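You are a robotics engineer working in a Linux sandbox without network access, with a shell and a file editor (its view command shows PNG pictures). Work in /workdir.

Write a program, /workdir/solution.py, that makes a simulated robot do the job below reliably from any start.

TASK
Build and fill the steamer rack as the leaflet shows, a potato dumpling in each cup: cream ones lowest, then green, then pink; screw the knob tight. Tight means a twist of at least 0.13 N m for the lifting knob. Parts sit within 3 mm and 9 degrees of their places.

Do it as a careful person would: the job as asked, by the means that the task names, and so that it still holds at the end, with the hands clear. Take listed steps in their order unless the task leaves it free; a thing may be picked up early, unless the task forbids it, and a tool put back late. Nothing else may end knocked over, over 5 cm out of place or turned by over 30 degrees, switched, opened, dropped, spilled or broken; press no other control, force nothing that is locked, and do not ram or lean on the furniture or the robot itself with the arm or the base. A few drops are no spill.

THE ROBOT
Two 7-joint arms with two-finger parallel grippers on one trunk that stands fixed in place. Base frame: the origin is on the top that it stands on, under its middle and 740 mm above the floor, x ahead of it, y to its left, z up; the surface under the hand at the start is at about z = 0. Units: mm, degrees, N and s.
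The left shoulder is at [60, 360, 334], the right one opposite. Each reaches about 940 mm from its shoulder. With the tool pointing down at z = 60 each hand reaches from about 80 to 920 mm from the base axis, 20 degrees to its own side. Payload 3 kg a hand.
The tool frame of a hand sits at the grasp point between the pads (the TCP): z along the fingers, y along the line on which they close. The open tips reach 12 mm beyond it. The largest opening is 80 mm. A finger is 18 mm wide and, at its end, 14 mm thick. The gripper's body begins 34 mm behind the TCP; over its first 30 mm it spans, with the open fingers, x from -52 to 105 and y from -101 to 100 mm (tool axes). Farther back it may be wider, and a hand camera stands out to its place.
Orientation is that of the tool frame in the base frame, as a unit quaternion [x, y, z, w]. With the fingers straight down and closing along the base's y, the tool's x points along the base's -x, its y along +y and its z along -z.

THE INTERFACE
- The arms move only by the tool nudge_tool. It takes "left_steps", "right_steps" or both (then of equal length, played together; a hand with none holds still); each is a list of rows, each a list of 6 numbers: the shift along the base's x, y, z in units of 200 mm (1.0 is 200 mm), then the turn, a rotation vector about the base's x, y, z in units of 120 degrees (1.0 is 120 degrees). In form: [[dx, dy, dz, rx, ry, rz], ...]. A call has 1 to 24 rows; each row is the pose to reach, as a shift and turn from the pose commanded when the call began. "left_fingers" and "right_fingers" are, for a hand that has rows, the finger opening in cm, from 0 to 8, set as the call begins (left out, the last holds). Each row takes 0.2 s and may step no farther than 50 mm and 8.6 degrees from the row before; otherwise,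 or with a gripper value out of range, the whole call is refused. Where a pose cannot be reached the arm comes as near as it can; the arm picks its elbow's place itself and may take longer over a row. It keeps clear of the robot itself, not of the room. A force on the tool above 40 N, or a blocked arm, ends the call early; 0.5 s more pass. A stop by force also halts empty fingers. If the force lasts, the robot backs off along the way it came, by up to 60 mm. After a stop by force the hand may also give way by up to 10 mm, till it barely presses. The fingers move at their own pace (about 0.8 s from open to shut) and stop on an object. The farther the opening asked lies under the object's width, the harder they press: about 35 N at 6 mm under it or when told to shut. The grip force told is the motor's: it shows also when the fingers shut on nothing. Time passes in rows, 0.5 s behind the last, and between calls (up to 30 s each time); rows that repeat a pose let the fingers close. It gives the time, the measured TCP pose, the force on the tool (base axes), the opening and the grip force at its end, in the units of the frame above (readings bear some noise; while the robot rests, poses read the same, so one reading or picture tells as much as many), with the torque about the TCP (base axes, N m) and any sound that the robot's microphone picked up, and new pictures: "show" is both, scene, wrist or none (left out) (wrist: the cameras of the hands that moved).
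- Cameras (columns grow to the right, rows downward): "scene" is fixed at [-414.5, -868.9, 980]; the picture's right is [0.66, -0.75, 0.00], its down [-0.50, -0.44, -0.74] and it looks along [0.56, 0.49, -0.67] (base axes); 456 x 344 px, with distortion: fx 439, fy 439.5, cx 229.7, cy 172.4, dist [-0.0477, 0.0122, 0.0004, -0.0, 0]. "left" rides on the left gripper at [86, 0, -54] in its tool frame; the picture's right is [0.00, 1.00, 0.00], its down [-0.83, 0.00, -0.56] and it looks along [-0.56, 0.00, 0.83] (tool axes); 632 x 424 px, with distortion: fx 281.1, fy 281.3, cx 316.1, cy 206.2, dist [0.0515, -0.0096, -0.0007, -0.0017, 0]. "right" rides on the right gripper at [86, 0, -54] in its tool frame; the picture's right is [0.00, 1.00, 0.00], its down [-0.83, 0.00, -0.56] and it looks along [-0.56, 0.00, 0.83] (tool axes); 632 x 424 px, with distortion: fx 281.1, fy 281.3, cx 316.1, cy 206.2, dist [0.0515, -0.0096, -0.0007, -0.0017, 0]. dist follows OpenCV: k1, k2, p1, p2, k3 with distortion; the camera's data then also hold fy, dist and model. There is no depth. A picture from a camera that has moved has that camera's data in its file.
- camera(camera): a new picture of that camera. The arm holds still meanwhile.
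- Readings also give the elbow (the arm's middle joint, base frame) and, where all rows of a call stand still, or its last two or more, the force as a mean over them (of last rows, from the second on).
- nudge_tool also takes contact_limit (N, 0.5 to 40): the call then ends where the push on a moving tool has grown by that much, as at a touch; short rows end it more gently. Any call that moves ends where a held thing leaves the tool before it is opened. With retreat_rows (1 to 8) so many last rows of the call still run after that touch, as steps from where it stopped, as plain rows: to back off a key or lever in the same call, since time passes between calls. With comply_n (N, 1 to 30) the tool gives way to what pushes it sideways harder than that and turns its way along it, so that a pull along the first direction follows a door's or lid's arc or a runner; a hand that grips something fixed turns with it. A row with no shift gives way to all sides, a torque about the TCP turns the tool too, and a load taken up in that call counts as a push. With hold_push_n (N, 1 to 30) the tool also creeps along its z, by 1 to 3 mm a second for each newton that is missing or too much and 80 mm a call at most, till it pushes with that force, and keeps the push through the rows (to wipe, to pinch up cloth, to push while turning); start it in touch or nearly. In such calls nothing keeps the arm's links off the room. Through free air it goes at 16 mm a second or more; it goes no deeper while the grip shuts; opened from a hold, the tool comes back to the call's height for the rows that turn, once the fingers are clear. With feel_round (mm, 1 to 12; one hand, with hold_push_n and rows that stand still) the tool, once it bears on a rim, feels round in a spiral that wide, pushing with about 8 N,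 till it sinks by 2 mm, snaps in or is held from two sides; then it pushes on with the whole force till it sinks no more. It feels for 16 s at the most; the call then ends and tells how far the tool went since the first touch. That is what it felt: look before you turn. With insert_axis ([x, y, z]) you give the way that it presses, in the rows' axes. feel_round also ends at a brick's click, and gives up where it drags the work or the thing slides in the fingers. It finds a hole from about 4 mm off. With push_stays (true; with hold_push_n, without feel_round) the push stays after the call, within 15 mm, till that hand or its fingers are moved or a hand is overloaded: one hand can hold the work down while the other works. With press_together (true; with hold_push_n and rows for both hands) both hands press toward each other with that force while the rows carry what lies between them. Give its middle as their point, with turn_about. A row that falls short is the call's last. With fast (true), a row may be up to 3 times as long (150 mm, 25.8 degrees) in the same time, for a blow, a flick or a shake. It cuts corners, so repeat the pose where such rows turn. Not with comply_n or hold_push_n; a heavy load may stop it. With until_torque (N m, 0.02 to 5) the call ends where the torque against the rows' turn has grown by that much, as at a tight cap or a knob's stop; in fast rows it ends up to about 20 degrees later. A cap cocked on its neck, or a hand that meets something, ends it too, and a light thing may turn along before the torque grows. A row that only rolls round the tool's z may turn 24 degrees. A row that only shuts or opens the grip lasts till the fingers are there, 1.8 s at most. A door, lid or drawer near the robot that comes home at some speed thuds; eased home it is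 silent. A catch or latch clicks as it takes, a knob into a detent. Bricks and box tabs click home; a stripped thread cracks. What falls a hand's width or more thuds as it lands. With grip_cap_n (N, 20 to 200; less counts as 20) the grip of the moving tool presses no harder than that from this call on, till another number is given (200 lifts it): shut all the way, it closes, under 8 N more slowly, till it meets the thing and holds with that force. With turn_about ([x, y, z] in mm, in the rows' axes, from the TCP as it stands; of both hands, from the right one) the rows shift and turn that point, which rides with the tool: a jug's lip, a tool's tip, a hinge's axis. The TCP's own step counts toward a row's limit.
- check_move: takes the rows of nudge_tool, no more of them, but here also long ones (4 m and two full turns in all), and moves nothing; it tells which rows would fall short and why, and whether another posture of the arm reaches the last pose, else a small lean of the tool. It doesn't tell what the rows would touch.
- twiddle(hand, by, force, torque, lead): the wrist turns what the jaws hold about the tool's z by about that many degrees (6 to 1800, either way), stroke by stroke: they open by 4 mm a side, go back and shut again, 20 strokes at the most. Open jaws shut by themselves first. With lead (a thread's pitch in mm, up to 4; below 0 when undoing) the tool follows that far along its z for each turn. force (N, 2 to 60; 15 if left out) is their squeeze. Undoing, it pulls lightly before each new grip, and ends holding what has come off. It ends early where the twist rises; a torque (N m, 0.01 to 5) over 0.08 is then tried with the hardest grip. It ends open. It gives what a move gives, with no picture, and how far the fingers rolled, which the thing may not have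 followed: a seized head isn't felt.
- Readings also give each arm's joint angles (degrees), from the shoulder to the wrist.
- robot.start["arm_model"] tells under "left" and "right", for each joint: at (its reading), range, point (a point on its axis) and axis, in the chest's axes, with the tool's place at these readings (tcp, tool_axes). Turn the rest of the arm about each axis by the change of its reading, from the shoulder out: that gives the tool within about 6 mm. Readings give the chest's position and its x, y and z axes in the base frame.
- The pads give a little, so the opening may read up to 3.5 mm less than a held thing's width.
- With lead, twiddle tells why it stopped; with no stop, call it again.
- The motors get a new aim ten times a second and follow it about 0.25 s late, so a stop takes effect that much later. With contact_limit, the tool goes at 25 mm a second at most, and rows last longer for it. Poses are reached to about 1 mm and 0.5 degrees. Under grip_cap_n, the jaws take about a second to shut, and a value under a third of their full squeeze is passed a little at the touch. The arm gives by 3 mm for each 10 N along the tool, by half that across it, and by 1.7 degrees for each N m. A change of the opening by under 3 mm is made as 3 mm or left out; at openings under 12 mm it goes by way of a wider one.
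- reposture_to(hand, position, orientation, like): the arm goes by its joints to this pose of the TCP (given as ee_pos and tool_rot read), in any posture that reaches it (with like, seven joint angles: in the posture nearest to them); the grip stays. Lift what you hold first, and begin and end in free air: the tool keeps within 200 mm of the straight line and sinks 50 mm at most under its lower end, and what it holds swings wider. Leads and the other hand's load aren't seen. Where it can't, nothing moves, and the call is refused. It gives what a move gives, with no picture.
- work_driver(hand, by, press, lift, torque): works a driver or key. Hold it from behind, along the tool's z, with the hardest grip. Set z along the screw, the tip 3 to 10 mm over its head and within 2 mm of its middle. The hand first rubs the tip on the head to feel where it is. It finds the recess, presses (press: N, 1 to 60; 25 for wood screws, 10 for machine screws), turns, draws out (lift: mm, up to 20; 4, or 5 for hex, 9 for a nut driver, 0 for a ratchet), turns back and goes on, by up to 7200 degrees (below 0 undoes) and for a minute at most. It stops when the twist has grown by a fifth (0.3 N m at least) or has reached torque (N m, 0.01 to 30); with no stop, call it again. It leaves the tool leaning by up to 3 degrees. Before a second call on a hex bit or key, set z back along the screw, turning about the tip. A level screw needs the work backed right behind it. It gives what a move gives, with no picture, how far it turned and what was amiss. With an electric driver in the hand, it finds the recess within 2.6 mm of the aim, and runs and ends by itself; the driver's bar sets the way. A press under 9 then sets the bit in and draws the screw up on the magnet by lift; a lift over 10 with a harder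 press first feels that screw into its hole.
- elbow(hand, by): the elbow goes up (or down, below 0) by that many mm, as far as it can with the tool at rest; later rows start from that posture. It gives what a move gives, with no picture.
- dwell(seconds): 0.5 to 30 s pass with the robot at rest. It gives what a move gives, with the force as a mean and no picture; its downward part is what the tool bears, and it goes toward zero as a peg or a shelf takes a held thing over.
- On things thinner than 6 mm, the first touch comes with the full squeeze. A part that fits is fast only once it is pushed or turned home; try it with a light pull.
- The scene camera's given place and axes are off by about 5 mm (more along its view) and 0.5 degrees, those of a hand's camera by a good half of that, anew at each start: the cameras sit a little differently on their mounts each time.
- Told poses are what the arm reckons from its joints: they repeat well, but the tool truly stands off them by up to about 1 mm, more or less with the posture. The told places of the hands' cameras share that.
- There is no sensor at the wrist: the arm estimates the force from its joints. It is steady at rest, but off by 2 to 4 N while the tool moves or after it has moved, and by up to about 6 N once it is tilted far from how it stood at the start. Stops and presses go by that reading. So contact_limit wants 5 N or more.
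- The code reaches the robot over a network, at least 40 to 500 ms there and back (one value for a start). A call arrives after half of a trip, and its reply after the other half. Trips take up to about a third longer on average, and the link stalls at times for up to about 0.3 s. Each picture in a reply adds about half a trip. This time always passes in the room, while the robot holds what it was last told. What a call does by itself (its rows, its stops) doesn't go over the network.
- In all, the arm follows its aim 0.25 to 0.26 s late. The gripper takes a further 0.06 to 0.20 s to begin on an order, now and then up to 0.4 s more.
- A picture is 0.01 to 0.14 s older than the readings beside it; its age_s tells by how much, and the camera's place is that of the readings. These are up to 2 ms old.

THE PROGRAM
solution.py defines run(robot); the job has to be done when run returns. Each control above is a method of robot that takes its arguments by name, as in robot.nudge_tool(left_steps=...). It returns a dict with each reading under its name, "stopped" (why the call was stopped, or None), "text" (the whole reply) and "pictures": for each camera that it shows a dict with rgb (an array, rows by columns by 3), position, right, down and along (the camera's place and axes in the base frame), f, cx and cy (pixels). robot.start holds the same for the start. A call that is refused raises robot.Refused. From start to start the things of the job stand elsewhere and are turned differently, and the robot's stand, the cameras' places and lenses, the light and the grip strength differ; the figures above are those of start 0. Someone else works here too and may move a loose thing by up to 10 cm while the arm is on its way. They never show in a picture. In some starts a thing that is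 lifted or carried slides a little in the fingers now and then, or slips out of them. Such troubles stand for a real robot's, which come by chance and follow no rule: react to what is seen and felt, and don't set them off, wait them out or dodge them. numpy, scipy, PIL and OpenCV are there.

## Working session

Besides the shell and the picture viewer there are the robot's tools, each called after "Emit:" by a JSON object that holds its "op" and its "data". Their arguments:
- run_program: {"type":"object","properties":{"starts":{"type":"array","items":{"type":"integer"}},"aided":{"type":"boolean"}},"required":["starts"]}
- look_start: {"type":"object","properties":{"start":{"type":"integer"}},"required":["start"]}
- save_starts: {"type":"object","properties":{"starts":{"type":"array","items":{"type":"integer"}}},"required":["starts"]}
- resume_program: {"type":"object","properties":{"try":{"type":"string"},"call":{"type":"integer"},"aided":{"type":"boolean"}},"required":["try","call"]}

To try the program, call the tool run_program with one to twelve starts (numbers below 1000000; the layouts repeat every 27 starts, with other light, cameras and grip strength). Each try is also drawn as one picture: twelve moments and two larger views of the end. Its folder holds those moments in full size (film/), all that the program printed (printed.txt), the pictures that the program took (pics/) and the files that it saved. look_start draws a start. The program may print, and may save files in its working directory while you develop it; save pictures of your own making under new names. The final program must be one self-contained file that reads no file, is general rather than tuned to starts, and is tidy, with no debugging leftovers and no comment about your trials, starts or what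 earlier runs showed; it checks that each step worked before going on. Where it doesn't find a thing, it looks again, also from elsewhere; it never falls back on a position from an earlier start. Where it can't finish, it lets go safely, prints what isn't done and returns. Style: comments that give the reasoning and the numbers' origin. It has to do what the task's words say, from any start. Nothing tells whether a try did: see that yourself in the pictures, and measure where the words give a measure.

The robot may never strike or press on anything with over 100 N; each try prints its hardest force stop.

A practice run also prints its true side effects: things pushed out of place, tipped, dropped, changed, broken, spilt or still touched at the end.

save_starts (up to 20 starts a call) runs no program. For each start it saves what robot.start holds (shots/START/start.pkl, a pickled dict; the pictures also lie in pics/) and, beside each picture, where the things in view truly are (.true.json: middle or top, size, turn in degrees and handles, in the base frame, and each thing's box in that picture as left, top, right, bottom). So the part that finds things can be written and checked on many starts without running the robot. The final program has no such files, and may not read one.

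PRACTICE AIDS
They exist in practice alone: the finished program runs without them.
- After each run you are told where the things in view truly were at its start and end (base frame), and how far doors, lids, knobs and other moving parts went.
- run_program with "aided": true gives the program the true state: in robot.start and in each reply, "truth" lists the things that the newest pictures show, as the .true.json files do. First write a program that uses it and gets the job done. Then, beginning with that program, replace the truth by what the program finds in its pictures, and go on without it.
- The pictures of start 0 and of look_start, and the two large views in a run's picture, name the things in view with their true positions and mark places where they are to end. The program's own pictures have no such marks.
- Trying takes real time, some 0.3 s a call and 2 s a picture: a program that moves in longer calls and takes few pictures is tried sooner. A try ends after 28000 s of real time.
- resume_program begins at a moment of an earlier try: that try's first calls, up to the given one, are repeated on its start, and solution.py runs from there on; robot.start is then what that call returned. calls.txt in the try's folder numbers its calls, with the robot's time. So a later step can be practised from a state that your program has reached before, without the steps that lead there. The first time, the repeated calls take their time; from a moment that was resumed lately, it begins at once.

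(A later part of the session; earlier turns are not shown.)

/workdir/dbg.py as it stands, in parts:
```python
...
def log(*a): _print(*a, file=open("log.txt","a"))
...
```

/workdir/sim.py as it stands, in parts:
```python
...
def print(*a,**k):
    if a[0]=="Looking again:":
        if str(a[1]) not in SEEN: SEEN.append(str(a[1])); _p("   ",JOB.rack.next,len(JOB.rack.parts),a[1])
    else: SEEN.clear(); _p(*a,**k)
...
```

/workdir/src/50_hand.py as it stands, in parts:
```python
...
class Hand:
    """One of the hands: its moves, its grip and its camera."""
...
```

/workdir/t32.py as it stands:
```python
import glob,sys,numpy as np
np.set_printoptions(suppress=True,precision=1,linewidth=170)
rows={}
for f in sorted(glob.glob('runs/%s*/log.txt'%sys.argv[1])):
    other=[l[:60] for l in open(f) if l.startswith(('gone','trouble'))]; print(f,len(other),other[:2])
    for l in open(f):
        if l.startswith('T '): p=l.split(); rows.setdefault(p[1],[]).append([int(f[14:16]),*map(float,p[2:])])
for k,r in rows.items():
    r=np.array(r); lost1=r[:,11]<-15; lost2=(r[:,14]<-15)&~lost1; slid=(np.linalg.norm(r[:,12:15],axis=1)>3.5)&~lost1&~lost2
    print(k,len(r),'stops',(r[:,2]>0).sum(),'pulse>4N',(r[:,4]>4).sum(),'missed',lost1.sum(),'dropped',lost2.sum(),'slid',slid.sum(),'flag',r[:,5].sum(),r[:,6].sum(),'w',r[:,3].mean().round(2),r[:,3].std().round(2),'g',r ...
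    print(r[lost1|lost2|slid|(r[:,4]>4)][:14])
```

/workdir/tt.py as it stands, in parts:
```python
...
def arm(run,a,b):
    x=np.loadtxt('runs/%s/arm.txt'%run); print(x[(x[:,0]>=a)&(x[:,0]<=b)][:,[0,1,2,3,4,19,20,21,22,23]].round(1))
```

```bash
cd /workdir; sed -n 300,560p src/30_find.py; cat src/40_room.py
```

```text
    if len(dots) < 17:
        return np.zeros((0, 3))
    distance, index = cKDTree(dots).query(dots, 17)
    inner = distance[:, 1:5].mean(1)
    lopsided = np.linalg.norm(dots[index[:, 1:5]].mean(1) - dots, axis=1)
    outer = (abs(distance[:, 5:] / inner[:, None] - 1.9) < 0.25).sum(1)
    return dots[(abs(inner - 8) < 2) & (lopsided < 0.7) & (outer >= 8)
                & (np.ptp(distance[:, 1:5], axis=1) < 2)]


class TrayFit:
    """A tray's pose (the middle of its underside and its axes) from its perforations."""

    def __init__(self, origin, axes):
        self.origin, self.axes = np.array(origin, float), axes
        self.model = self.pixels = np.zeros((0, 3))

    @property
    def yaw(self):
        return bearing(self.axes[:, 0])

    @property
    def tilt(self):
        return np.degrees(np.arccos(min(self.axes[2, 2], 1.0)))

    def solve(self, view, model, pixels, level=False):
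        def placed(x):
            return self.origin + x[:3], turned(x[3:]) @ self.axes

        def misses(x):
            origin, axes = placed(x)
            stay = x[[2, 3, 4]] * (3.0 if level else 0.02)
            return np.r_[(view.project(model @ axes.T + origin) - pixels).ravel(), stay]

        self.origin, self.axes = placed(least_squares(misses, np.zeros(6), loss="soft_l1",
                                                      f_scale=0.5).x)

    def refine(self, view, level=False):
        """From a pose that is right within 3 mm; tells how many dots agree."""
        for tolerance in (3.2, 1.5, 0.7):
            dots = find_dots(view, self.origin, self.axes)
            if len(dots) < 10:
                return 0
            distance, index = cKDTree(dots).query(TRAY_DOTS @ self.axes.T + self.origin)
            near = distance < tolerance
            if near.sum() < 10:
                return 0
            self.model, self.pixels = TRAY_DOTS[near], view.project(dots[index[near]])
            self.solve(view, self.model, self.pixels, level)
            # The 17 dots of one cup are too close together to tell the tilt.
            level = near.sum() < 22
        return len(self.model)


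def fit_tray(view, origin, axes, least=24):
    """The tray within some 20 mm and 20 degrees of tilt of this pose, or None.
    One empty cup has to show whole, and at least so many dots in all."""
    dots = find_dots(view, origin, axes)
    centres = cup_centres(dots)
    local = (centres - origin) @ axes
    keep = abs(np.hypot(local[:, 0], local[:, 1]) - CUP_AT) < 24
    centres, local = centres[keep], local[keep]
    if not 1 <= len(centres) <= 4:
        return None
    # A cup's four inner dots lie along the tray's axes; the tray looks the same every 90 degrees.
    inner = dots[cKDTree(dots).query(centres, 5)[1][:, 1:]] - centres[:, None]
    turn = np.angle(np.exp(4j * np.radians(bearing(inner @ axes))).sum(), deg=True) / 4
    which = cKDTree(CUPS @ spin(turn).T).query(local)[1]
    if len(set(which)) < len(which):
        return None
    axes = axes @ spin(turn)
    tray = TrayFit(np.mean(centres - (CUPS[which] + DOT_Z * UP) @ axes.T, axis=0), axes)
    if len(centres) > 1:
        tray.solve(view, CUPS[which] + DOT_Z * UP, view.project(centres))
    return tray if tray.refine(view, level=len(centres) < 2) >= least else None


def fit_cup(view, middle, yaw):
    """A cup's middle, known within 3.5 mm, from the few dots that show beside a held dumpling;
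    the given one if they are too few."""
    model = middle + CUP_DOTS @ spin(yaw).T + DOT_Z * UP
    shifts = (find_dots(view, middle, np.eye(3))[:, None] - model).reshape(-1, 3)
    shifts = shifts[np.linalg.norm(shifts, axis=1) < 3.5]
    agree = max(np.linalg.norm(shifts[:, None] - shifts, axis=2) < 0.6, key=np.sum, default=[])
    say('   low dots', np.sum(agree), shifts[agree].mean(0) if np.sum(agree) else None)
    return middle + shifts[agree].mean(0) if np.sum(agree) >= 3 else middle


def calibrate(views, trays, mount):
    """The camera's mount that makes several views of one tray on the table agree."""
    first = trays[0]
    quarters = [np.round((t.yaw - first.yaw) / 90) * 90 for t in trays]

    def misses(x):
        out = []
        for k, (view, tray) in enumerate(zip(views, trays)):
            # The arm's own pose is good to some 0.3 mm and 0.05 degrees from view to view.
            slack = x[10 + 6 * k:16 + 6 * k]
            view.remount(x[:6] + slack)
            points = tray.model @ spin(x[9] + quarters[k]).T + x[6:9]
            out += [(view.project(points) - tray.pixels).ravel() / 0.2,
                    slack / [0.3, 0.3, 0.3, 0.05, 0.05, 0.05]]
        return np.concatenate(out + [[x[8] / 0.5]])

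    start = np.r_[mount, first.origin[:2], 0, first.yaw, np.zeros(6 * len(views))]
    fit = least_squares(misses, start, loss="soft_l1")
    for view in views:
        view.remount(fit.x[:6])
    return fit.x[:6], np.abs(fit.x[10:].reshape(-1, 6)[:, :3]).max()


def fit_square(views, centre, outlines, play):
    """Centre and yaw of concentric level squares, given as (half side, height), whose edges
    show best within `play` of this point; and how much they stand out from other yaws."""
    step, half = 0.1, 12.0
    sides = np.repeat(np.arange(4) * 90.0, 9)
    along = np.tile(np.linspace(-0.85, 0.85, 9), 4)[:, None]
    slopes = [(size, np.dstack(np.gradient(blur(np.nan_to_num(
        view.flat(view.light, at_height(centre, z), half, step)[0]), 2.0))))
              for size, z in outlines for view in views]

    def strength(shifts, yaw):
        normals, total = heading(yaw + sides)[:, :2], 0
        for size, slope in slopes:
            edge = size * (normals + along * heading(yaw + sides + 90)[:, :2])
            at = (shifts[:, None] + edge + half) / step
            across = (look_up(slope, at[..., ::-1], 0) * normals).sum(-1)
            rooted = np.sign(across) * np.sqrt(abs(across))
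            total = total + abs(rooted.reshape(len(shifts), 4, -1).mean(2)).sum(1)
        return total

    grid = np.stack(np.meshgrid(*[np.linspace(-1, 1, 9)] * 2), -1).reshape(-1, 2)
    shift, yaws, typical = np.zeros(2), np.arange(0, 90, 2.0), None
    for span in (play, play / 4):
        scores = np.array([strength(shift + span * grid, yaw) for yaw in yaws])
        turn, place = np.unravel_index(scores.argmax(), scores.shape)
        shift, yaw = shift + span * grid[place], yaws[turn]
        typical, yaws = typical or np.median(scores.max(1)), yaw + np.arange(-3, 3.1, 0.2)
    return centre + at_height(shift, 0), yaw, scores.max() / typical


def fit_rings(view, centre, radii, play):
    """Centre of concentric level circles whose edges show best within `play` of this point,
    whatever lies behind them; and how much they stand out. Their size tells their height."""
    step = max(radii) / 80
    half = 1.2 * max(radii) + play
    flat = blur(np.nan_to_num(view.flat(view.log, centre, half, step)[0]), 1.5)
    slopes, normals = np.gradient(flat, axis=(0, 1)), ring(1, 0, 60)[:, :2]

    def strength(shifts, size):
        total = 0
        for radius in radii:
            at = (shifts[:, None] + size * radius * normals + half)[..., ::-1] / step
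            across = sum(look_up(slopes[k], at, 0) * normals[:, k, None] for k in (0, 1))
            total = total + np.sqrt(np.linalg.norm(across, axis=2)).mean(1)
        return total

    grid = np.stack(np.meshgrid(*[np.linspace(-1, 1, 21)] * 2), -1).reshape(-1, 2)
    shift, size, typical = np.zeros(2), 1.0, None
    for span, growth in ((play, 0.08), (play / 8, 0.02)):
        sizes = size + growth * np.linspace(-1, 1, 11)
        scores = np.array([strength(shift + span * grid, s) for s in sizes])
        which, place = np.unravel_index(scores.argmax(), scores.shape)
        shift, size, typical = shift + span * grid[place], sizes[which], typical or np.median(scores)
    return view.eye + (centre + at_height(shift, 0) - view.eye) / size, scores.max() / typical


def fit_hole(view, centre):
    """Centre and yaw of the dark square hole near this point of a hub's top, or None."""
    grey, points = view.flat(view.grey, centre, 26, 0.4)
    inner, outer = ring_mean(grey, 0, 5 / 0.4)[0], ring_mean(grey, 8.5 / 0.4, 11.5 / 0.4)[0]
    for k in peaks(outer - inner, 0.3, 20)[:2]:
        place, yaw, clearness = fit_square([view], points[k], [(HOLE_HALF, centre[2])], 2.4)
        if clearness > 1.15:
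            return place, yaw
    return None


def find_studs(view, guess, reach):
    """Where the stud's face may be, within reach of the guess: a light disc in a dark chamfer."""
    step = 0.2
    grey, points = view.flat(view.grey, at_height(guess, POST_TOP), reach + 3, step)
    face, known = ring_mean(grey, 0, 1.5 / step)
    smooth = blur(grey, 1.0)
    chamfer = np.sort([np.roll(smooth, np.round(d[:2] / step).astype(int), (0, 1))
                       for d in ring(2.45, 0, 16)], axis=0)[10]
    found = []
    for k in peaks(np.where(known > 0.95, face - chamfer, 0), 0.03, 3 / step)[:8]:
        centre, radius, share = fit_circle(view, -view.light, points[k], STUD_FACE_R, 0.9)
        if share > 0.5 and abs(radius - STUD_FACE_R) < 0.4 and apart(centre, guess) < reach:
            found.append(centre)
    return found


def post_edges(yaw, lowest):
    """The edges of the post's top as pairs of ends. The square's chamfer is 1.4 mm wide and
    2.5 mm high; long edges come in halves, since what lies behind them may change."""
    squares = [ring(half * np.sqrt(2), z, 4) @ spin(yaw + 45).T for half, z in (
        (POST_HALF, lowest), (POST_HALF, POST_SHOULDER - 1), (POST_HALF - 1.4, POST_SHOULDER + 1.5))]
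    long = [squares[:2]] + [(square, np.roll(square, 1, 0)) for square in squares[1:]]
    halves = [(end, (a + b) / 2) for a, b in long for end in (a, b)]
    face = ring(STUD_FACE_R, POST_TOP, 8)
    return np.vstack([np.stack(pair, 1)
                      for pair in halves + [squares[1:], (face, np.roll(face, 1, 0))]])


def post_strength(view, centres, yaws, lowest):
    """For each yaw and centre, how well the post's edges show."""
    du, dv = np.gradient(blur(view.log, 1.0), axis=(1, 0))
    scores = []
    for yaw in yaws:
        edges = post_edges(yaw, lowest)
        middles, eye = edges.mean(1), view.eye - centres.mean(0)
        sight = (middles + np.linspace(0.02, 0.5, 49)[:, None, None] * (eye - middles)) @ spin(yaw)
        x, y, z = np.moveaxis(abs(sight), 2, 0)
        hidden = (((np.maximum(x, y) < POST_HALF - 0.2) & (z < POST_SHOULDER - 1))
                  | ((np.hypot(x, y) < 3.3) & (z < POST_TOP - 1))).any(0)
        a, b = np.moveaxis(view.project(centres[:, None, None] + edges[~hidden]), 2, 0)
        way = (b - a) / np.linalg.norm(b - a, axis=2, keepdims=True)
        across = np.mean([look_up(du, uv, 0) * way[..., 1:] - look_up(dv, uv, 0) * way[..., :1]
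                          for uv in np.linspace(a, b, 11)[1::2]], axis=0)
        scores.append(np.sqrt(np.linalg.norm(across, axis=2)).mean(1))
    return np.array(scores)


def fit_post(views, guess, seat):
    """Place and yaw of the post within 8 mm of the guess, from views of its top from several
    sides, or None. Only the true post is seen in the same place from two of them."""
    centre, yaws = at_height(guess, 0), np.arange(0, 90, 5.0)
    for span, count in ((8.0, 33), (0.5, 11)):
        steps = np.linspace(-span, span, count)
        centres = centre + np.stack(np.meshgrid(steps, steps, [0]), -1).reshape(-1, 3)
        scores = np.array([post_strength(view, centres, yaws, max(seat + 2, 140)) for view in views])
        turn, place = np.unravel_index(scores.sum(0).argmax(), scores.shape[1:])
        centre, yaw = centres[place], yaws[turn]
        alone = np.linalg.norm(centres[scores[:, turn].argmax(1)] - centre, axis=1)
        if np.sum(alone < 0.8) < 2:
            return None
        yaws = yaw + np.arange(-3, 3.1, 0.5)
    # The long, clear edges that face a camera give the truest yaw.
    along = np.linspace(-3.6, 3.6, 15)
    for _ in range(2):
        slants = []
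        for view, side in product(views, yaw + np.arange(4) * 90):
            if abs(wrap(bearing(view.eye - centre) - side)) < 68:
                edge = (at_height(centre, POST_SHOULDER - 1) + (POST_HALF - 0.1) * heading(side)
                        + along[:, None] * heading(side + 90))
                found, met = edge_points(view, -view.light, edge, heading(np.full(15, side)), 0.9)
                if met.sum() > 11:
                    slants.append(-np.polyfit(along[met], (found - centre) @ heading(side), 1)[0])
        yaw += np.degrees(np.median(slants)) if slants else 0
    return centre, yaw
# ---------------------------------------------------------------- the arm in the room

def finger_boxes(opening):
    """Both fingers as boxes (low and high corner) in the tool's frame: tip, slant, root."""
    boxes = []
    for x, y0, y1, z0, z1 in ((9, 0, 15, -7, 12), (10, 8, 21, -16, -7), (10.5, 11, 27, -36, -16)):
        for side in (1, -1):
            ys = sorted([side * (opening / 2 + y0), side * (opening / 2 + y1)])
            boxes.append([[-x, ys[0], z0], [x, ys[1], z1]])
    return np.array(boxes, float)


def box_corners(low, high):
    return np.where(np.indices((2, 2, 2)).reshape(3, -1).T, high, low)


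def prism(outline, y0, y1, step):
    """Points on the mantle of a prism along the tool's y with this outline in x and z."""
    corners = np.array(outline, float)
    rim = np.vstack([np.linspace(a, b, int(np.linalg.norm(b - a) / step) + 1, endpoint=False)
                     for a, b in zip(corners, np.roll(corners, -1, 0))])
    return np.array([[x, y, z] for x, z in rim
                     for y in np.linspace(y0, y1, int((y1 - y0) / step) + 2)])


# The hand's body in the tool's frame, measured in pictures of it.
HAND_BODY = np.vstack([
    prism([(23, -34), (32, -60), (32, -75), (-32, -75), (-32, -60), (-23, -34)], -101, 101, 7),
    prism([(33, -85), (33, -160), (-33, -160), (-33, -85)], -95, 95, 12),
    prism([(-25, -44), (-25, -84), (-52, -84), (-52, -44)], -16, 16, 7),
    prism([(73, -63), (91.5, -50), (104.5, -69), (86, -82)], -13, 13, 6),
    prism([(31, -84), (73, -66), (80, -76), (31, -94)], -6, 6, 7),
    *[ring(46, z, 36) for z in range(-107, -170, -10)]])


def hand_points(opening):
    fingers = [prism([(low[0], low[2]), (high[0], low[2]), (high[0], high[2]), (low[0], high[2])],
                     low[1], high[1], 6.5) for low, high in finger_boxes(opening)]
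    return np.vstack(fingers + [HAND_BODY])


SHOULDER = np.array([60.0, -360.0, 334.0])
LAST_JOINT = np.radians(np.arange(-204, 115, 4.0))


def posture(poses):
    """For each pose: degrees left to the nearest joint limit, the elbow, the wrist, and the
    wrist's axis towards the forearm's side piece.

    The links' lengths and the limits are those of robot.start["arm_model"]. For each angle
    of the last joint the rest follows in closed form; the arm likes its elbow high."""
    def dot(a, b):
        return (a * b).sum(-1)

    x, y, z = (axes_of(poses)[:, None, :, k] for k in range(3))
    crank = np.sin(LAST_JOINT)[:, None] * y - np.cos(LAST_JOINT)[:, None] * x
    wrist = poses[:, None, :3] - 207 * z - 88 * crank
    span = wrist - SHOULDER
    a, b = 316 * 384 - 82.5 ** 2, 82.5 * (316 + 384)
    with np.errstate(invalid="ignore"):
        q4 = np.arctan2(b, a) + np.arccos((dot(span, span) - 316 ** 2 - 384 ** 2 - 2 * 82.5 ** 2)
                                          / (2 * np.hypot(a, b)))
        along = 316 * np.cos(q4) + 82.5 * np.sin(q4) + 384
        aside = 82.5 * np.cos(q4) - 316 * np.sin(q4) - 82.5
        q6 = (np.arctan2(dot(span, crank), dot(span, z)) % (2 * np.pi)
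              - np.arccos(along / np.hypot(dot(span, z), dot(span, crank))))
        forearm = np.cos(q6)[..., None] * z + np.sin(q6)[..., None] * crank
        offset = (span - along[..., None] * forearm) / aside[..., None]
        q2 = np.arccos(np.cos(q4) * forearm[..., 2] - np.sin(q4) * offset[..., 2])
        q5 = np.arccos(np.clip(dot(np.cross(forearm, offset), np.cross(crank, z)), -1, 1))
    q2, q4, q5, q6 = np.degrees([q2, q4, q5, q6])
    slack = np.nan_to_num(np.min([99 - q2, 174 - q4, 164 - q5, q6 + 33, 179 - q6], 0), nan=-90)
    elbow = np.nan_to_num(wrist - 384 * forearm + 82.5 * offset)
    rows, best = np.arange(len(poses)), (elbow[..., 2] + 40 * np.minimum(slack, 6)).argmax(1)
    # A limit that is only avoided by swinging the elbow far down counts as reached.
    sunk = elbow[..., 2].max(1) - elbow[rows, best, 2]
    spare = np.minimum(slack[rows, best], (110 - sunk) / 10)
    # The last joint's range, as a yaw from the direction in which the arm reaches.
    turn = poses[:, 3] - bearing(poses[:, :3] - SHOULDER)
    return (np.min([spare, turn + 115, 195 - turn], 0), elbow[rows, best], wrist[rows, best],
            np.cross(crank, z)[rows, best])


class Room:
    """What the arm has to miss: upright columns (x, y, radius, top) and the leaning leaflet.
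    As nothing overhangs, a pose that is clear can be reached and left straight from above."""

    def __init__(self, columns, leaflet, shunned=()):
        # The bases of both arms, and the foot and the pole of the mast between them.
        robot = [[60, -360, 85, 400], [60, 360, 95, 700], [0, 0, 85, 125], [-10, 0, 30, 900]]
        self.columns = np.array([*robot, *columns], float)
        self.leaflet, self.shunned = leaflet, shunned

    def gap(self, points, enough, own_base=True):
        """Each point's distance from the nearest obstacle but the table, up to `enough`."""
        gap = np.full(len(points), float(enough))
        low, high = points.min(0) - enough, points.max(0) + enough
        for x, y, radius, top in self.columns[0 if own_base else 1:]:
            if top > low[2] and low[0] - radius < x < high[0] + radius \
                    and low[1] - radius < y < high[1] + radius:
                side, over = np.hypot(points[:, 0] - x, points[:, 1] - y) - radius, points[:, 2] - top
                gap = np.minimum(gap, np.where((side > 0) & (over > 0), np.hypot(side, over),
                                               np.maximum(side, over)))
        if self.leaflet is not None:
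            # It leans back by 30 degrees or more and is under 300 mm high.
            middle, back, half = self.leaflet
            behind, along = (points - middle) @ back, (points - middle) @ np.cross(UP, back)
            gap = np.minimum(gap, np.max([0.5 * points[:, 2] - 0.87 * behind, abs(along) - half,
                                          points[:, 2] - 300], 0))
        return gap

    def clearance(self, poses, points, enough=12.0):
        """For each pose, the least gap of these points of the tool's frame and of the forearm;
        far below zero where the arm does not reach."""
        out = np.full(len(poses), -99.0)
        if not len(poses):
            return out
        spare, elbows, wrists, sides = posture(poses)
        for k in np.flatnonzero(spare > 0.5):
            axes = axes_of(poses[k])
            # Wrist and forearm as balls of 62 mm; the side piece stands out to 130 mm.
            neck = poses[k, :3] - np.outer([190, 230], axes[:, 2])
            forearm = np.linspace(wrists[k], elbows[k], 9)[:5]
            links = np.vstack([neck, forearm, forearm + 35 * sides[k], forearm + 70 * sides[k]])
            # Where the wrist is sideways is less sure than where the hand is, so its gap counts less.
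            arm = (self.gap(links, 62 + 4 * enough, own_base=False).min() - 62) / 4
            out[k] = min(arm, links[:, 2].min() - 62,
                         self.gap(points @ axes.T + poses[k, :3], enough).min())
        return out


YAWS = np.arange(-170, 270, 5.0)


def poses_for(point, held, yaws, pitch):
    """The poses at these yaws that bring the tool frame's point `held` to `point`."""
    poses = np.array([pose(point, yaw, pitch) for yaw in yaws])
    poses[:, :3] -= axes_of(poses) @ held
    return poses


def best_of(poses, room, points, rise, enough=12.0):
    """The pose with the widest margin, and that margin: the lesser of the clearance in mm and
    the degrees that the joints have to spare, there and up to `rise` above it."""
    spare = np.min([posture(lifted(poses, dz))[0] for dz in np.linspace(0, rise, 4)], 0)
    clearance = np.full(len(poses), -99.0)
    clearance[spare > 0] = room.clearance(poses[spare > 0], points, enough)
    margin = np.minimum(clearance, spare)
    # A pose like one that has failed is tried again only where nothing else will do.
    for failed in room.shunned:
        alike = (abs(poses - failed) < [20, 20, 70, 18, 8, 20]).all(1)
        margin[alike] = np.minimum(margin[alike], 2.1 + margin[alike] / 100)
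    turn = poses[:, 3] - bearing(poses[:, :3] - SHOULDER)
    best = np.argmax(margin + (clearance + spare) / 8 - abs(turn - 30) / 150)
    return poses[best], margin[best]
```

```bash
cd /workdir; python t32.py 038; cat dev.py tt.py lg.sh mk.sh
```

```text
runs/038_start53/log.txt 2 ['gone plai\n', 'gone spin\n']
runs/038_start58/log.txt 1 ['gone plai\n']
runs/038_start59/log.txt 3 ['gone plai\n', 'gone plai\n']
runs/038_start60/log.txt 2 ['gone plai\n', 'gone beet\n']
runs/038_start88/log.txt 5 ['gone plai\n', 'gone plai\n']
runs/038_start90/log.txt 0 []
plai 94 stops 0 pulse>4N 1 missed 11 dropped 4 slid 0 flag 0.0 0.0 w 36.89 0.28 g 0.96
[[ 53.   37.    0.   37.    0.1   0.    0.   37.    0.   -0.6   0.8   0.1  23.2  44.  -35.3]
 [ 58.   37.    0.   37.1   0.    0.    0.   36.7   0.  -16.4  66.3 -34.3 -16.4  66.3 -34.3]
 [ 58.   36.7   0.   37.1   0.1   0.    0.   37.1   0.    1.4   2.4 -34.6   1.4   2.4 -34.6]
 [ 58.   37.    0.   37.4   1.2   0.    0.   36.4   0.   -0.1   0.2 -35.4  -0.1   0.2 -35.4]
 [ 59.   36.8   0.   36.8   0.    0.    0.   36.5   0.1   0.1  -4.5 -34.1   0.1  -4.5 -34.1]
 [ 59.   36.5   0.   38.3   5.9   0.    0.   36.8   1.6  -1.7   1.1  -1.9  -1.9   0.5  -1.9]
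 [ 59.   36.8   0.   37.1   0.6   0.    0.   36.8   0.1  -0.6  -0.3  -1.1   1.   67.8 -35.5]
 [ 59.   36.8   0.   37.1   1.3   0.    0.   36.5   0.1 -41.7  43.1 -34.9 -41.7  43.1 -34.9]
 [ 60.   37.    0.   37.    0.6   0.    0.   36.8   0.1   3.    1.5 -35.    3.    1.5 -35. ]
 [ 60.   36.8   0.   37.    0.1   0.    0.   36.2   0.   -8.9 -13.2 -34.6  -8.9 -13.2 -34.6]
 [ 60.   36.5   0.   37.    0.    0.    0.   37.    0.1 -24.9  62.6 -34.7 -24.9  62.6 -34.7]
 [ 88.   37.    0.   37.1   1.9   0.    0.   36.8   0.   52.4  32.  -34.5  52.4  32.  -34.5]
 [ 88.   36.8   0.   37.1   1.6   0.    0.   36.8   0.   -0.2  -0.3  -0.7  14.5  66.  -35.3]
 [ 88.   36.8   0.   37.    0.1   0.    0.   37.1   0.    0.6  -0.1  -3.9 -14.1   8.  -31.2]]
spin 135 stops 1 pulse>4N 1 missed 9 dropped 0 slid 8 flag 0.0 0.0 w 35.71 0.7 g 1.45
[[ 58.   35.1   0.   35.8   1.5   0.    0.   35.8   1.2  -3.2  -1.4  -1.   -2.9  -1.7  -1.7]
 [ 58.   35.8   0.   36.3   1.1   0.    0.   36.1   0.    3.5  -3.  -34.8   3.5  -3.  -34.8]
 [ 58.   35.8   0.   36.1   0.6   0.    0.   35.8   0.1   3.8   2.6 -34.7   3.8   2.6 -34.7]
 [ 58.   35.1   0.   35.8   1.6   0.    0.   35.8   1.2  -3.5  -3.4  -0.5  -3.5  -2.9  -0.2]
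 [ 58.   35.1   0.   36.    2.6   0.    0.   36.    2.3  -2.9  -1.1  -0.4  -3.3  -1.   -0.8]
 [ 59.   36.    0.   36.    0.1   0.    0.   36.    0.1 -25.8 -18.2 -35.7 -25.8 -18.2 -35.7]
 [ 59.   35.7   0.   36.    0.3   0.    0.   35.4   0.1   2.2  -1.4 -34.1   2.2  -1.4 -34.1]
 [ 60.   35.5   0.   28.5  10.6   0.    0.   36.    0.1  -0.    0.5 -35.1  -0.    0.5 -35.1]
 [ 60.   36.    0.   36.    0.1   0.    0.   36.    0.2   0.    0.1 -34.5   0.    0.1 -34.5]
 [ 60.   36.    0.   36.    0.    0.    0.   36.    0.    0.   -0.1 -35.    0.   -0.1 -35. ]
 [ 88.   36.2   0.   35.8   2.    0.    0.   35.8   1.7  -3.6   0.2  -0.4  -3.5   0.   -0.1]
 [ 88.   35.2   0.   35.7   1.7   0.    0.   35.7   1.8  -3.7  -0.4  -1.3  -4.2   0.   -0.5]
 [ 88.   35.7   0.   36.2   1.4   0.    0.   35.7   0.   -7.2 -12.9 -34.3  -7.2 -12.9 -34.3]
 [ 90.   35.6   0.   36.4   2.1   0.    0.   36.4   1.8  -3.9   1.1  -0.4  -3.9   0.8  -0.5]]
beet 68 stops 0 pulse>4N 1 missed 8 dropped 0 slid 0 flag 1.0 0.0 w 36.79 1.06 g 1.2
[[ 53.   41.2   0.   37.    0.    0.    0.   37.    0.   -0.1   0.7 -35.   -0.1   0.7 -35. ]
 [ 59.   41.2   0.   37.1   0.1   0.    0.   37.1   0.2  -1.    0.3 -34.9  -1.    0.3 -34.9]
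 [ 60.   41.2   0.   29.5   9.3   0.    0.   37.2   0.    0.5  -0.1 -34.6   0.5  -0.1 -34.6]
 [ 60.   41.2   0.   37.2   0.1   0.    0.   37.2   0.    0.3  -0.2 -34.9   0.3  -0.2 -34.9]
 [ 60.   41.2   0.   37.2   0.3   0.    0.   37.2   0.  -14.3  31.9 -32.1 -14.3  31.9 -32.1]
 [ 88.   41.3   0.   37.4   0.1   0.    0.   37.3   0.  -36.8  47.4 -36.  -36.8  47.4 -36. ]
 [ 88.   41.4   0.   37.3   0.    0.    0.   37.3   0.2   1.1  -1.7 -34.8   1.1  -1.7 -34.8]
 [ 88.   41.3   0.   37.4   0.1   0.    0.   37.4   0.   -4.   26.3 -30.1  -4.   26.3 -30.1]]
import glob, pickle, os, sys
from tools import load, save, plane
exec(''.join(open(f).read() for f in sorted(glob.glob('/workdir/src/[0-9]*.py'))))
np.set_printoptions(suppress=True,precision=2,linewidth=170)
_s=pickle.load(open('/workdir/shots/0/start.pkl','rb')); _p=_s['pictures']['right']; _A=camera_axes(_p)
TIC=(_A.T@(np.array(_s['right_ee_pos'])-_p['position']),_A.T@Rotation.from_quat(_s['right_tool_rot']).as_matrix())
def V(run,name,mount=np.zeros(6)):
    p=load(run,name); v=View(p,mount,TIC,p['width']); v.rgb=p['rgb']; v.truth=p.get('truth'); v.pic=p; return v
R7=['007_start%d'%s for s in (29,34,39,44,49)]
def u8(a,lo,hi): return (np.clip((np.nan_to_num(a)-lo)/(hi-lo),0,1)*255).astype(np.uint8)
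def W(run,name):
    p=load(run,name); v=View(p,p['mount'],p['tic'],p['width']); v.rgb=p['rgb']; v.truth=p.get('truth'); v.pic=p; return v
from PIL import Image
def show(ims,name='a',cols=2):
    ims=[i if i.ndim==3 else np.dstack([i]*3) for i in ims]
    h=max(i.shape[0] for i in ims); w=max(i.shape[1] for i in ims)
    ims=[np.pad(i,((0,h-i.shape[0]),(0,w-i.shape[1]),(0,0))) for i in ims]
    while len(ims)%cols: ims.append(np.zeros_like(ims[0]))
    Image.fromarray(np.vstack([np.hstack(ims[k:k+cols]) for k in range(0,len(ims),cols)])).save('/workdir/v/%s.png'%name)
def crop(v,p,half=60,z=3):
    c=v.project(p); M=np.array([[z,0,-z*(c[0]-half)],[0,z,-z*(c[1]-half)]],float)
    return cv2.warpAffine(v.rgb,M,(2*half*z,2*half*z),flags=cv2.INTER_CUBIC)
say=print
def offline(run,k,pic,yaw=None):
    """A Job without a robot, at state k, with the hand where it took this picture."""
    st=pickle.load(open('/workdir/runs/%s/state%02d.pkl'%(run,k),'rb')); job=Job.__new__(Job)
    job.table,job.leaflet,job.board=st['table'],st['leaflet'],st['board']; job.shunned=[]; job.rack_in_doubt=False; job.hold=None
    job.things=[Thing(**t) for t in st['things']]; job.rack=Rack(); job.rack.__dict__.update(st['rack'])
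    h=job.hand=Hand.__new__(Hand); h.mount,h.tool_in_camera=st['mount'],st['tic']; v=W(run,pic)
    h.pose=pose_from(v.tcp,v.tool_axes,st['yaw'] if yaw is None else yaw); h.opening=v.pic['width']
    return job
from dev import *
def T(v,*ks,near=None,r=60):
    return [(t['name'][:12],np.array(t['centre']),t['yaw'],t['tilt']) for t in v.truth or [] if any(k in t['name'] for k in ks) and (near is None or apart(t['centre'],near)<r)]
def arm(run,a,b):
    x=np.loadtxt('runs/%s/arm.txt'%run); print(x[(x[:,0]>=a)&(x[:,0]<=b)][:,[0,1,2,3,4,19,20,21,22,23]].round(1))
#!/bin/bash
# lg.sh RUN [width]: condensed log
f=runs/$1/log.txt; [ -f $f ] || f=runs/$1/printed.txt
grep -v "{'taken'\|{\"right joints\|{\"left joints" $f | sed "s/; the commanded pose.*//; s/  */ /g" | cut -c1-${2:-150}
#!/bin/bash
# mk.sh [extra files]: solution.py = src + extras
cd /workdir; python - "$@" <<'PY'
import glob,sys
parts=[open(f).read().rstrip('\n')+'\n' for f in sorted(glob.glob('src/[0-9]*.py'))+sys.argv[1:]]
open('solution.py','w').write('\n\n'.join(parts))
PY
python -m py_compile solution.py
```

```bash
cd /workdir
cat > ex19.py <<'E'
def run(robot):
    H=Hand(robot,'right')
    r=robot.check_move(right_steps=[[0,0,0.01,0,0,0]]); log({k:str(v)[:200] for k,v in r.items()})
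    def trace(T,n=8):
        r=robot.nudge_tool(right_steps=[[0]*6],right_fingers=T/10); out=[(r['t'],r['right_width'],r['right_grasp_force'])]
        for _ in range(n):
            r=robot.check_move(right_steps=[[0,0,0.01,0,0,0]])
            if 'right_width' not in r: r=robot.dwell(seconds=0.5)
            out.append((r['t'],r['right_width'],r['right_grasp_force']))
        log(T,' '.join('%.2f:%.1f/%.1f'%o for o in out))
    for T in (41.5,37,41.5,36,46,36,31,35.6,36.9,35.6,34.3,33.5,35.2,37.5,46,35): trace(T)
E
./mk.sh dbg.py ex19.py
```

```text
(no output)
```

Emit:
{"op": "run_program", "data": {"starts": [60,53], "aided": true}}

```text
start 60: the program ran to its end; ended at 195 s after 273 calls; force stops 0; side effects: none; picture: runs/039_start60/film.png
truly, at the start (base frame, mm): steamer foot middle [337.0, -196.0, 94.0], turned -83.0 degrees; plain dumpling middle [272.0, -618.0, 25.0], turned -71.0 degrees; plain dumpling middle [409.0, -571.0, 25.0], turned -71.0 degrees; plain dumpling middle [341.0, -595.0, 25.0], turned -71.0 degrees; plain dumpling middle [228.0, -489.0, 25.0], turned -71.0 degrees; steamer tray middle [257.0, -20.0, 9.0], turned -88.0 degrees; spacer tube middle [186.0, -154.0, 14.0], turned -105.0 degrees; spinach dumpling middle [387.0, -507.0, 25.0], turned -71.0 degrees; spinach dumpling middle [342.0, -378.0, 25.0], turned -71.0 degrees; spinach dumpling middle [250.0, -554.0, 25.0], turned -71.0 degrees; spinach dumpling middle [318.0, -530.0, 25.0], turned -71.0 degrees; steamer tray middle [460.0, -10.0, 9.0], turned -104.0 degrees; spacer tube middle [206.0, -215.0, 14.0], turned -94.0 degrees; beet dumpling middle [296.0, -466.0, 25.0], turned -71.0 degrees; beet dumpling middle [364.0, -443.0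, 25.0], turned -71.0 degrees; beet dumpling middle [206.0, -425.0, 25.0], turned -71.0 degrees
truly, at the end (base frame, mm): steamer foot middle [337.0, -196.0, 94.0], turned -83.0 degrees; plain dumpling middle [272.0, -618.0, 25.0], turned -71.0 degrees; plain dumpling middle [409.0, -571.0, 25.0], turned -71.0 degrees; plain dumpling middle [341.0, -595.0, 25.0], turned -71.0 degrees; plain dumpling middle [228.0, -489.0, 25.0], turned -71.0 degrees; steamer tray middle [257.0, -20.0, 9.0], turned -88.0 degrees; spacer tube middle [186.0, -154.0, 14.0], turned -105.0 degrees; spinach dumpling middle [387.0, -507.0, 25.0], turned -71.0 degrees; spinach dumpling middle [342.0, -378.0, 25.0], turned -71.0 degrees; spinach dumpling middle [250.0, -554.0, 25.0], turned -71.0 degrees; spinach dumpling middle [318.0, -530.0, 25.0], turned -71.0 degrees; steamer tray middle [460.0, -10.0, 9.0], turned -104.0 degrees; spacer tube middle [206.0, -215.0, 14.0], turned -94.0 degrees; beet dumpling middle [296.0, -466.0, 25.0], turned -71.0 degrees; beet dumpling middle [364.0, -443.0, 25.0], turned -71.0 degrees; beet dumpling middle [206.0, -425.0, 25.0], turned -71.0 degrees

start 53: the program ran to its end; ended at 206 s after 273 calls; force stops 0; side effects: none; picture: runs/039_start53/film.png
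truly, at the start (base frame, mm): steamer foot middle [329.0, -200.0, 94.0], turned -90.0 degrees; plain dumpling middle [272.0, -580.0, 25.0], turned -70.0 degrees; plain dumpling middle [408.0, -531.0, 25.0], turned -70.0 degrees; plain dumpling middle [340.0, -555.0, 25.0], turned -70.0 degrees; plain dumpling middle [226.0, -453.0, 25.0], turned -70.0 degrees; steamer tray middle [275.0, -20.0, 9.0], turned -82.0 degrees; spacer tube middle [197.0, -139.0, 14.0], turned -77.0 degrees; spinach dumpling middle [384.0, -467.0, 25.0], turned -70.0 degrees; spinach dumpling middle [337.0, -339.0, 25.0], turned -70.0 degrees; spinach dumpling middle [249.0, -517.0, 25.0], turned -70.0 degrees; spinach dumpling middle [317.0, -492.0, 25.0], turned -70.0 degrees; steamer tray middle [460.0, -10.0, 9.0], turned -104.0 degrees; spacer tube middle [230.0, -189.0, 14.0], turned -83.0 degrees; beet dumpling middle [293.0, -428.0, 25.0], turned -70.0 degrees; beet dumpling middle [361.0, -403.0, 25.0], turned -70.0 degrees; beet dumpling middle [202.0, -389.0, 25.0], turned -70.0 degrees
truly, at the end (base frame, mm): steamer foot middle [329.0, -200.0, 94.0], turned -90.0 degrees; plain dumpling middle [272.0, -580.0, 25.0], turned -70.0 degrees; plain dumpling middle [408.0, -531.0, 25.0], turned -70.0 degrees; plain dumpling middle [340.0, -555.0, 25.0], turned -70.0 degrees; plain dumpling middle [226.0, -453.0, 25.0], turned -70.0 degrees; steamer tray middle [275.0, -20.0, 9.0], turned -82.0 degrees; spacer tube middle [197.0, -139.0, 14.0], turned -77.0 degrees; spinach dumpling middle [384.0, -467.0, 25.0], turned -70.0 degrees; spinach dumpling middle [337.0, -339.0, 25.0], turned -70.0 degrees; spinach dumpling middle [249.0, -517.0, 25.0], turned -70.0 degrees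; spinach dumpling middle [317.0, -492.0, 25.0], turned -70.0 degrees; steamer tray middle [460.0, -10.0, 9.0], turned -104.0 degrees; spacer tube middle [230.0, -189.0, 14.0], turned -83.0 degrees; beet dumpling middle [293.0, -428.0, 25.0], turned -70.0 degrees; beet dumpling middle [361.0, -403.0, 25.0], turned -70.0 degrees; beet dumpling middle [202.0, -389.0, 25.0], turned -70.0 degrees
```

```bash
cd /workdir; cut -c1-420 runs/039_start60/log.txt; cut -c1-200 runs/039_start53/log.txt | tail -16
```

```text
{'stopped': 'None', 'text': 'every row is in reach', 'every row is in reach': '', 'truth': "[{'name': 'steamer foot', 'centre': [337.0, -196.0, 94.0], 'size': [136.0, 136.0, 189.0], 'yaw': -83.0, 'tilt': 0, 'foot_top_z': [0.0, 189.0]}, {'name': 'plain dumpling', 'centre': [272.0, -618.0, 25.", 'pictures': '{}'}
41.5 1.40:42.0/0.1 2.90:42.0/0.0 4.30:42.0/0.0 5.70:42.0/0.1 7.10:42.0/0.0 8.50:42.0/0.1 9.80:42.0/0.0 11.20:42.0/0.1 12.60:42.0/0.0
37 13.70:37.0/0.1 15.10:37.0/0.0 16.50:37.0/0.1 17.90:37.0/0.1 19.30:37.0/0.0 20.60:37.0/0.2 22.00:37.0/0.0 23.40:37.0/0.1 24.80:37.0/0.0
41.5 25.90:42.0/0.0 27.20:42.0/0.1 28.60:42.0/0.0 30.00:42.0/0.1 31.40:42.0/0.1 32.80:42.0/0.0 34.10:42.0/0.1 35.50:42.0/0.0 36.90:42.0/0.0
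36 38.00:36.0/0.0 39.40:36.0/0.2 40.80:36.0/0.2 42.20:36.0/0.1 43.50:36.0/0.0 45.00:36.0/0.1 46.30:36.0/0.0 47.70:36.0/0.0 49.10:36.0/0.2
46 50.20:46.0/0.0 51.60:46.0/0.0 52.90:46.0/0.0 54.30:46.0/0.1 55.70:46.0/0.1 57.10:46.0/0.2 58.50:46.0/0.1 59.80:46.0/0.0 61.20:46.0/0.0
36 62.30:36.0/0.0 63.70:36.0/0.1 65.10:36.0/0.2 66.50:36.0/0.0 67.80:36.0/0.0 69.20:36.0/0.0 70.60:36.0/0.0 72.00:36.0/0.2 73.40:36.0/0.1
31 74.50:31.0/0.1 75.80:31.0/0.1 77.20:31.0/0.1 78.60:31.0/0.1 80.00:31.0/0.0 81.40:31.0/0.0 82.80:31.0/0.1 84.10:31.0/0.2 85.50:31.0/0.1
35.6 86.60:36.0/0.2 88.00:36.0/0.0 89.40:36.0/0.1 90.80:36.0/0.0 92.20:36.0/0.1 93.50:36.0/0.1 94.90:36.0/0.1 96.30:36.0/0.0 97.70:36.0/0.1
36.9 98.60:36.0/0.1 100.00:36.0/0.0 101.30:36.0/0.0 102.70:36.0/0.0 104.10:36.0/0.1 105.50:36.0/0.1 106.90:36.0/0.1 108.30:36.0/0.0 109.70:36.0/0.1
35.6 110.50:36.0/0.0 111.90:36.0/0.0 113.30:36.0/0.1 114.70:36.0/0.0 116.00:36.0/0.1 117.40:36.0/0.1 118.80:36.0/0.1 120.20:36.0/0.0 121.60:36.0/0.0
34.3 122.50:36.0/0.1 123.80:36.0/0.0 125.20:36.0/0.0 126.60:36.0/0.0 128.00:36.0/0.2 129.40:36.0/0.0 130.80:36.0/0.1 132.20:36.0/0.0 133.60:36.0/0.0
33.5 134.90:33.0/0.0 136.30:33.0/0.0 137.70:33.0/0.1 139.10:33.0/0.1 140.50:33.0/0.0 141.90:33.0/0.1 143.30:33.0/0.2 144.70:33.0/0.0 146.00:33.0/0.0
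35.2 147.40:36.0/0.0 148.80:36.0/0.1 150.20:36.0/0.0 151.80:36.0/0.0 153.10:36.0/0.1 154.50:36.0/0.1 155.90:36.0/0.1 157.30:36.0/0.0 158.70:36.0/0.0
37.5 159.60:36.0/0.0 160.90:36.0/0.0 162.30:36.0/0.1 163.70:36.0/0.0 165.10:36.0/0.1 166.40:36.0/0.0 167.80:36.0/0.1 169.20:36.0/0.1 170.60:36.0/0.0
46 171.70:46.0/0.0 173.10:46.0/0.0 174.40:46.0/0.0 175.80:46.0/0.0 177.20:46.0/0.0 178.60:46.0/0.0 179.90:46.0/0.0 181.30:46.0/0.1 182.70:46.0/0.2
35 183.80:35.0/0.2 185.20:35.0/0.2 186.60:35.0/0.1 188.00:35.0/0.0 189.30:35.0/0.0 190.70:35.0/0.1 192.10:35.0/0.1 193.50:35.0/0.1 194.90:35.0/0.1
41.5 1.50:41.9/0.1 3.00:41.9/0.0 4.50:41.9/0.0 5.90:41.9/0.0 7.40:41.9/0.1 8.80:41.9/0.2 10.30:41.9/0.1 11.90:41.9/0.1 13.40:41.9/0.0
37 14.50:37.0/0.1 16.00:37.0/0.0 17.50:37.0/0.1 18.90:37.0/0.0 20.40:37.0/0.0 21.90:37.0/0.0 23.40:37.0/0.0 24.80:37.0/0.1 26.20:37.0/0.1
41.5 27.30:41.9/0.1 28.80:41.9/0.1 30.20:41.9/0.0 31.80:41.9/0.0 33.20:41.9/0.1 34.70:41.9/0.2 36.10:41.9/0.0 37.60:41.9/0.1 39.10:41.9/0.0
36 40.20:36.0/0.0 41.70:36.0/0.0 43.20:36.0/0.0 44.60:36.0/0.0 46.00:36.0/0.0 47.50:36.0/0.0 48.90:36.0/0.2 50.30:36.0/0.0 51.80:36.0/0.0
46 53.00:45.9/0.1 54.50:45.9/0.1 56.00:45.9/0.0 57.50:45.9/0.1 59.00:45.9/0.0 60.40:45.9/0.0 61.90:45.9/0.0 63.30:45.9/0.0 64.80:45.9/0.1
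36 66.00:36.0/0.1 67.50:36.0/0.1 69.00:36.0/0.0 70.50:36.0/0.0 72.00:36.0/0.1 73.40:36.0/0.0 74.80:36.0/0.1 76.30:36.0/0.0 77.80:36.0/0.0
31 79.00:31.0/0.0 80.40:31.0/0.1 82.00:31.0/0.0 83.40:31.0/0.2 84.90:31.0/0.1 86.30:31.0/0.0 87.80:31.0/0.1 89.20:31.0/0.0 90.70:31.0/0.0
35.6 91.60:36.0/0.0 93.10:36.0/0.1 94.60:36.0/0.0 96.10:36.0/0.1 97.60:36.0/0.1 99.10:36.0/0.1 100.50:36.0/0.1 102.00:36.0/0.0 103.50:36.0/0.0
36.9 104.40:36.0/0.0 105.80:36.0/0.0 107.30:36.0/0.1 108.80:36.0/0.1 110.40:36.0/0.0 111.80:36.0/0.0 113.30:36.0/0.0 114.70:36.0/0.1 116.20:36.0/0.1
35.6 117.10:36.0/0.1 118.50:36.0/0.0 120.00:36.0/0.1 121.50:36.0/0.1 123.00:36.0/0.0 124.50:36.0/0.0 126.00:36.0/0.1 127.40:36.0/0.0 128.90:36.0/0.1
34.3 129.80:36.0/0.0 131.30:36.0/0.1 132.70:36.0/0.0 134.20:36.0/0.1 135.70:36.0/0.0 137.10:36.0/0.0 138.50:36.0/0.0 140.00:36.0/0.0 141.50:36.0/0.1
33.5 142.90:33.0/0.1 144.40:33.0/0.0 145.80:33.0/0.1 147.30:33.0/0.1 148.80:33.0/0.0 150.20:33.0/0.0 151.70:33.0/0.0 153.10:33.0/0.1 154.70:33.0/0.0
35.2 156.10:36.0/0.0 157.50:36.0/0.1 159.00:36.0/0.0 160.40:36.0/0.0 161.90:36.0/0.1 163.30:36.0/0.0 164.80:36.0/0.0 166.20:36.0/0.1 167.70:36.0/0.0
37.5 168.60:36.0/0.1 170.10:36.0/0.0 171.50:36.0/0.1 173.00:36.0/0.1 174.40:36.0/0.1 175.90:36.0/0.2 177.30:36.0/0.0 178.80:36.0/0.1 180.30:36.0/0.0
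46 181.40:45.9/0.1 182.90:45.9/0.1 184.30:45.9/0.0 185.80:45.9/0.1 187.30:45.9/0.1 188.80:45.9/0.0 190.30:45.9/0.1 191.70:45.9/0.0 193.20:45.9/0.0
35 194.50:35.0/0.1 196.00:35.0/0.1 197.50:35.0/0.1 199.00:35.0/0.1 200.50:35.0/0.0 201.90:35.0/0.1 203.30:35.0/0.0 204.80:35.0/0.0 206.30:35.0/0.0
```

```bash
cd /workdir; python - <<'E'
from tt import *
x=np.loadtxt('runs/038_start60/arm.txt')
print(x[30:75][:,[0,1,4,19,20,23]].round(1))
k=np.flatnonzero(x[:,20]>6)
print(k)
for i in k[:2]: print(x[i-8:i+5][:,[0,1,4,19,20,23]].round(1))
E
head -50 runs/038_start60/calls.txt | cut -c1-170 | tail -22
```

```text
[[ 39.   62.2  68.9  36.8   0.6  -0.4]
 [ 41.   64.4  35.5  36.8   0.7   0.6]
 [ 42.   65.9  35.5  45.8   0.1   1. ]
 [ 43.   67.2  77.9  45.8   0.1   0.3]
 [ 44.   68.4  77.9  45.8   0.1   0.3]
 [ 45.   70.9  79.   45.8   0.1   1. ]
 [ 47.   72.7  78.9  30.8   0.    1. ]
 [ 48.   74.2  78.8  36.8   0.    1. ]
 [ 49.   76.1  48.1  36.8   0.1   0.9]
 [ 50.   78.6  33.1  37.    0.1   0.8]
 [ 51.   80.5  67.7  36.2   0.   -0.6]
 [ 53.   82.3  67.6  46.2   0.   -0.6]
 [ 54.   83.6  78.1  46.2   0.1  -0.3]
 [ 55.   84.9  78.1  46.2   0.1  -0.3]
 [ 56.   87.4  78.3  46.2   0.1   0.6]
 [ 58.   89.  108.2  46.2   0.    0.6]
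 [ 59.   90.3 108.2  46.2   0.1   0.6]
 [ 60.   92.2  78.3  46.2   0.2   1.9]
 [ 62.   94.1  78.2  31.2   0.2   1.9]
 [ 63.   95.6  78.2  36.2   0.    2. ]
 [ 64.   97.5  48.   36.2   0.   -0.1]
 [ 65.  100.   33.3  36.5   0.8   1.2]
 [ 66.  101.9  67.8  36.5   0.6   1. ]
 [ 68.  104.9  68.3  36.5   1.4   1.2]
 [ 70.  107.1  35.6  36.5   0.8   1.6]
 [ 71.  108.6  35.6  46.5   0.    1.9]
 [ 72.  109.9  78.5  46.5   0.1   0.6]
 [ 73.  111.2  78.4  46.5   0.1   0.6]
 [ 74.  112.9  78.3  46.5   0.1   1.2]
 [ 76.  114.7  78.3  31.5   0.    1.1]
 [ 77.  116.2  78.2  36.5   0.    1.1]
 [ 78.  118.   48.2  36.5   0.1   1.1]
 [ 79.  120.5  33.8  37.    1.7   3.5]
 [ 80.  122.4  67.3  36.8   2.   -1.1]
 [ 82.  125.4  68.4  36.8   1.5   0.1]
 [ 84.  127.6  35.6  36.8   1.3   0.8]
 [ 85.  129.1  35.6  45.8   0.    1.1]
 [ 86.  130.4  78.6  45.8   0.    0.1]
 [ 87.  131.7  78.6  45.8   0.1   0.1]
 [ 88.  133.4  77.4  45.8   0.1   1.1]
 [ 90.  135.2  77.8  30.8   0.1   1.1]
 [ 91.  136.6  77.9  36.8   0.    1.1]
 [ 92.  138.3  48.2  36.8   0.1   1.7]
 [ 93.  139.6  48.3  36.8   0.1   1.6]
 [ 94.  142.6  32.3  36.8   0.5   1. ]]
[254 652]
[[309.  464.2  35.9  45.5   0.    0.5]
 [310.  465.5  78.7  45.5   0.   -0.2]
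 [311.  466.8  78.7  45.5   0.   -0.1]
 [312.  468.5  77.9  45.5   0.    1.8]
 [314.  470.2  78.   30.5   0.    1.7]
 [315.  471.9  77.9  35.5   0.1   1.8]
 [316.  473.6  47.9  35.5   0.1   1.9]
 [317.  474.8  48.   35.5   0.    1.6]
 [318.  480.7  33.3  28.5  10.6   0.6]
 [319.  482.6  68.2  36.    0.1  -0.6]
 [321.  484.4  68.1  46.    0.1  -0.6]
 [322.  485.7  77.8  46.    0.   -1. ]
 [323.  487.   77.8  46.    0.   -1. ]]
[[ 803.  1257.9   78.3   46.2    0.     1.1]
 [ 804.  1259.2   78.2   46.2    0.     0.5]
 [ 806.  1261.    78.1   41.2    0.     0.5]
 [ 807.  1262.9   48.2   41.2    0.1    0.5]
 [ 808.  1264.2   48.3   41.2    0.     0.6]
 [ 809.  1265.5   48.4   41.2    0.1    0.4]
 [ 810.  1268.    33.    41.2    0.1    1.2]
 [ 811.  1269.7   32.    37.5    0.     1.2]
 [ 812.  1271.4   32.8   29.5    9.3    0.4]
 [ 813.  1273.3   67.7   37.2    0.     0.3]
 [ 815.  1275.1   67.6   46.2    0.1    0.2]
 [ 816.  1276.3   78.    46.2    0.    -1.3]
 [ 817.  1277.6   78.    46.2    0.    -1.3]]
29 45.9 s nudge_tool
30 47.2 s nudge_tool
31 49.5 s nudge_tool
32 49.7 s camera
33 51.3 s nudge_tool
34 52.8 s nudge_tool
35 54.7 s nudge_tool
36 57.2 s nudge_tool
37 59.1 s nudge_tool
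38 59.4 s camera
39 62.2 s nudge_tool
40 62.4 s camera
41 64.4 s nudge_tool
42 65.9 s nudge_tool
43 67.2 s nudge_tool
44 68.4 s nudge_tool
45 70.9 s nudge_tool
46 71.2 s camera
47 72.7 s nudge_tool
48 74.2 s nudge_tool
49 76.1 s nudge_tool
50 78.6 s nudge_tool
```

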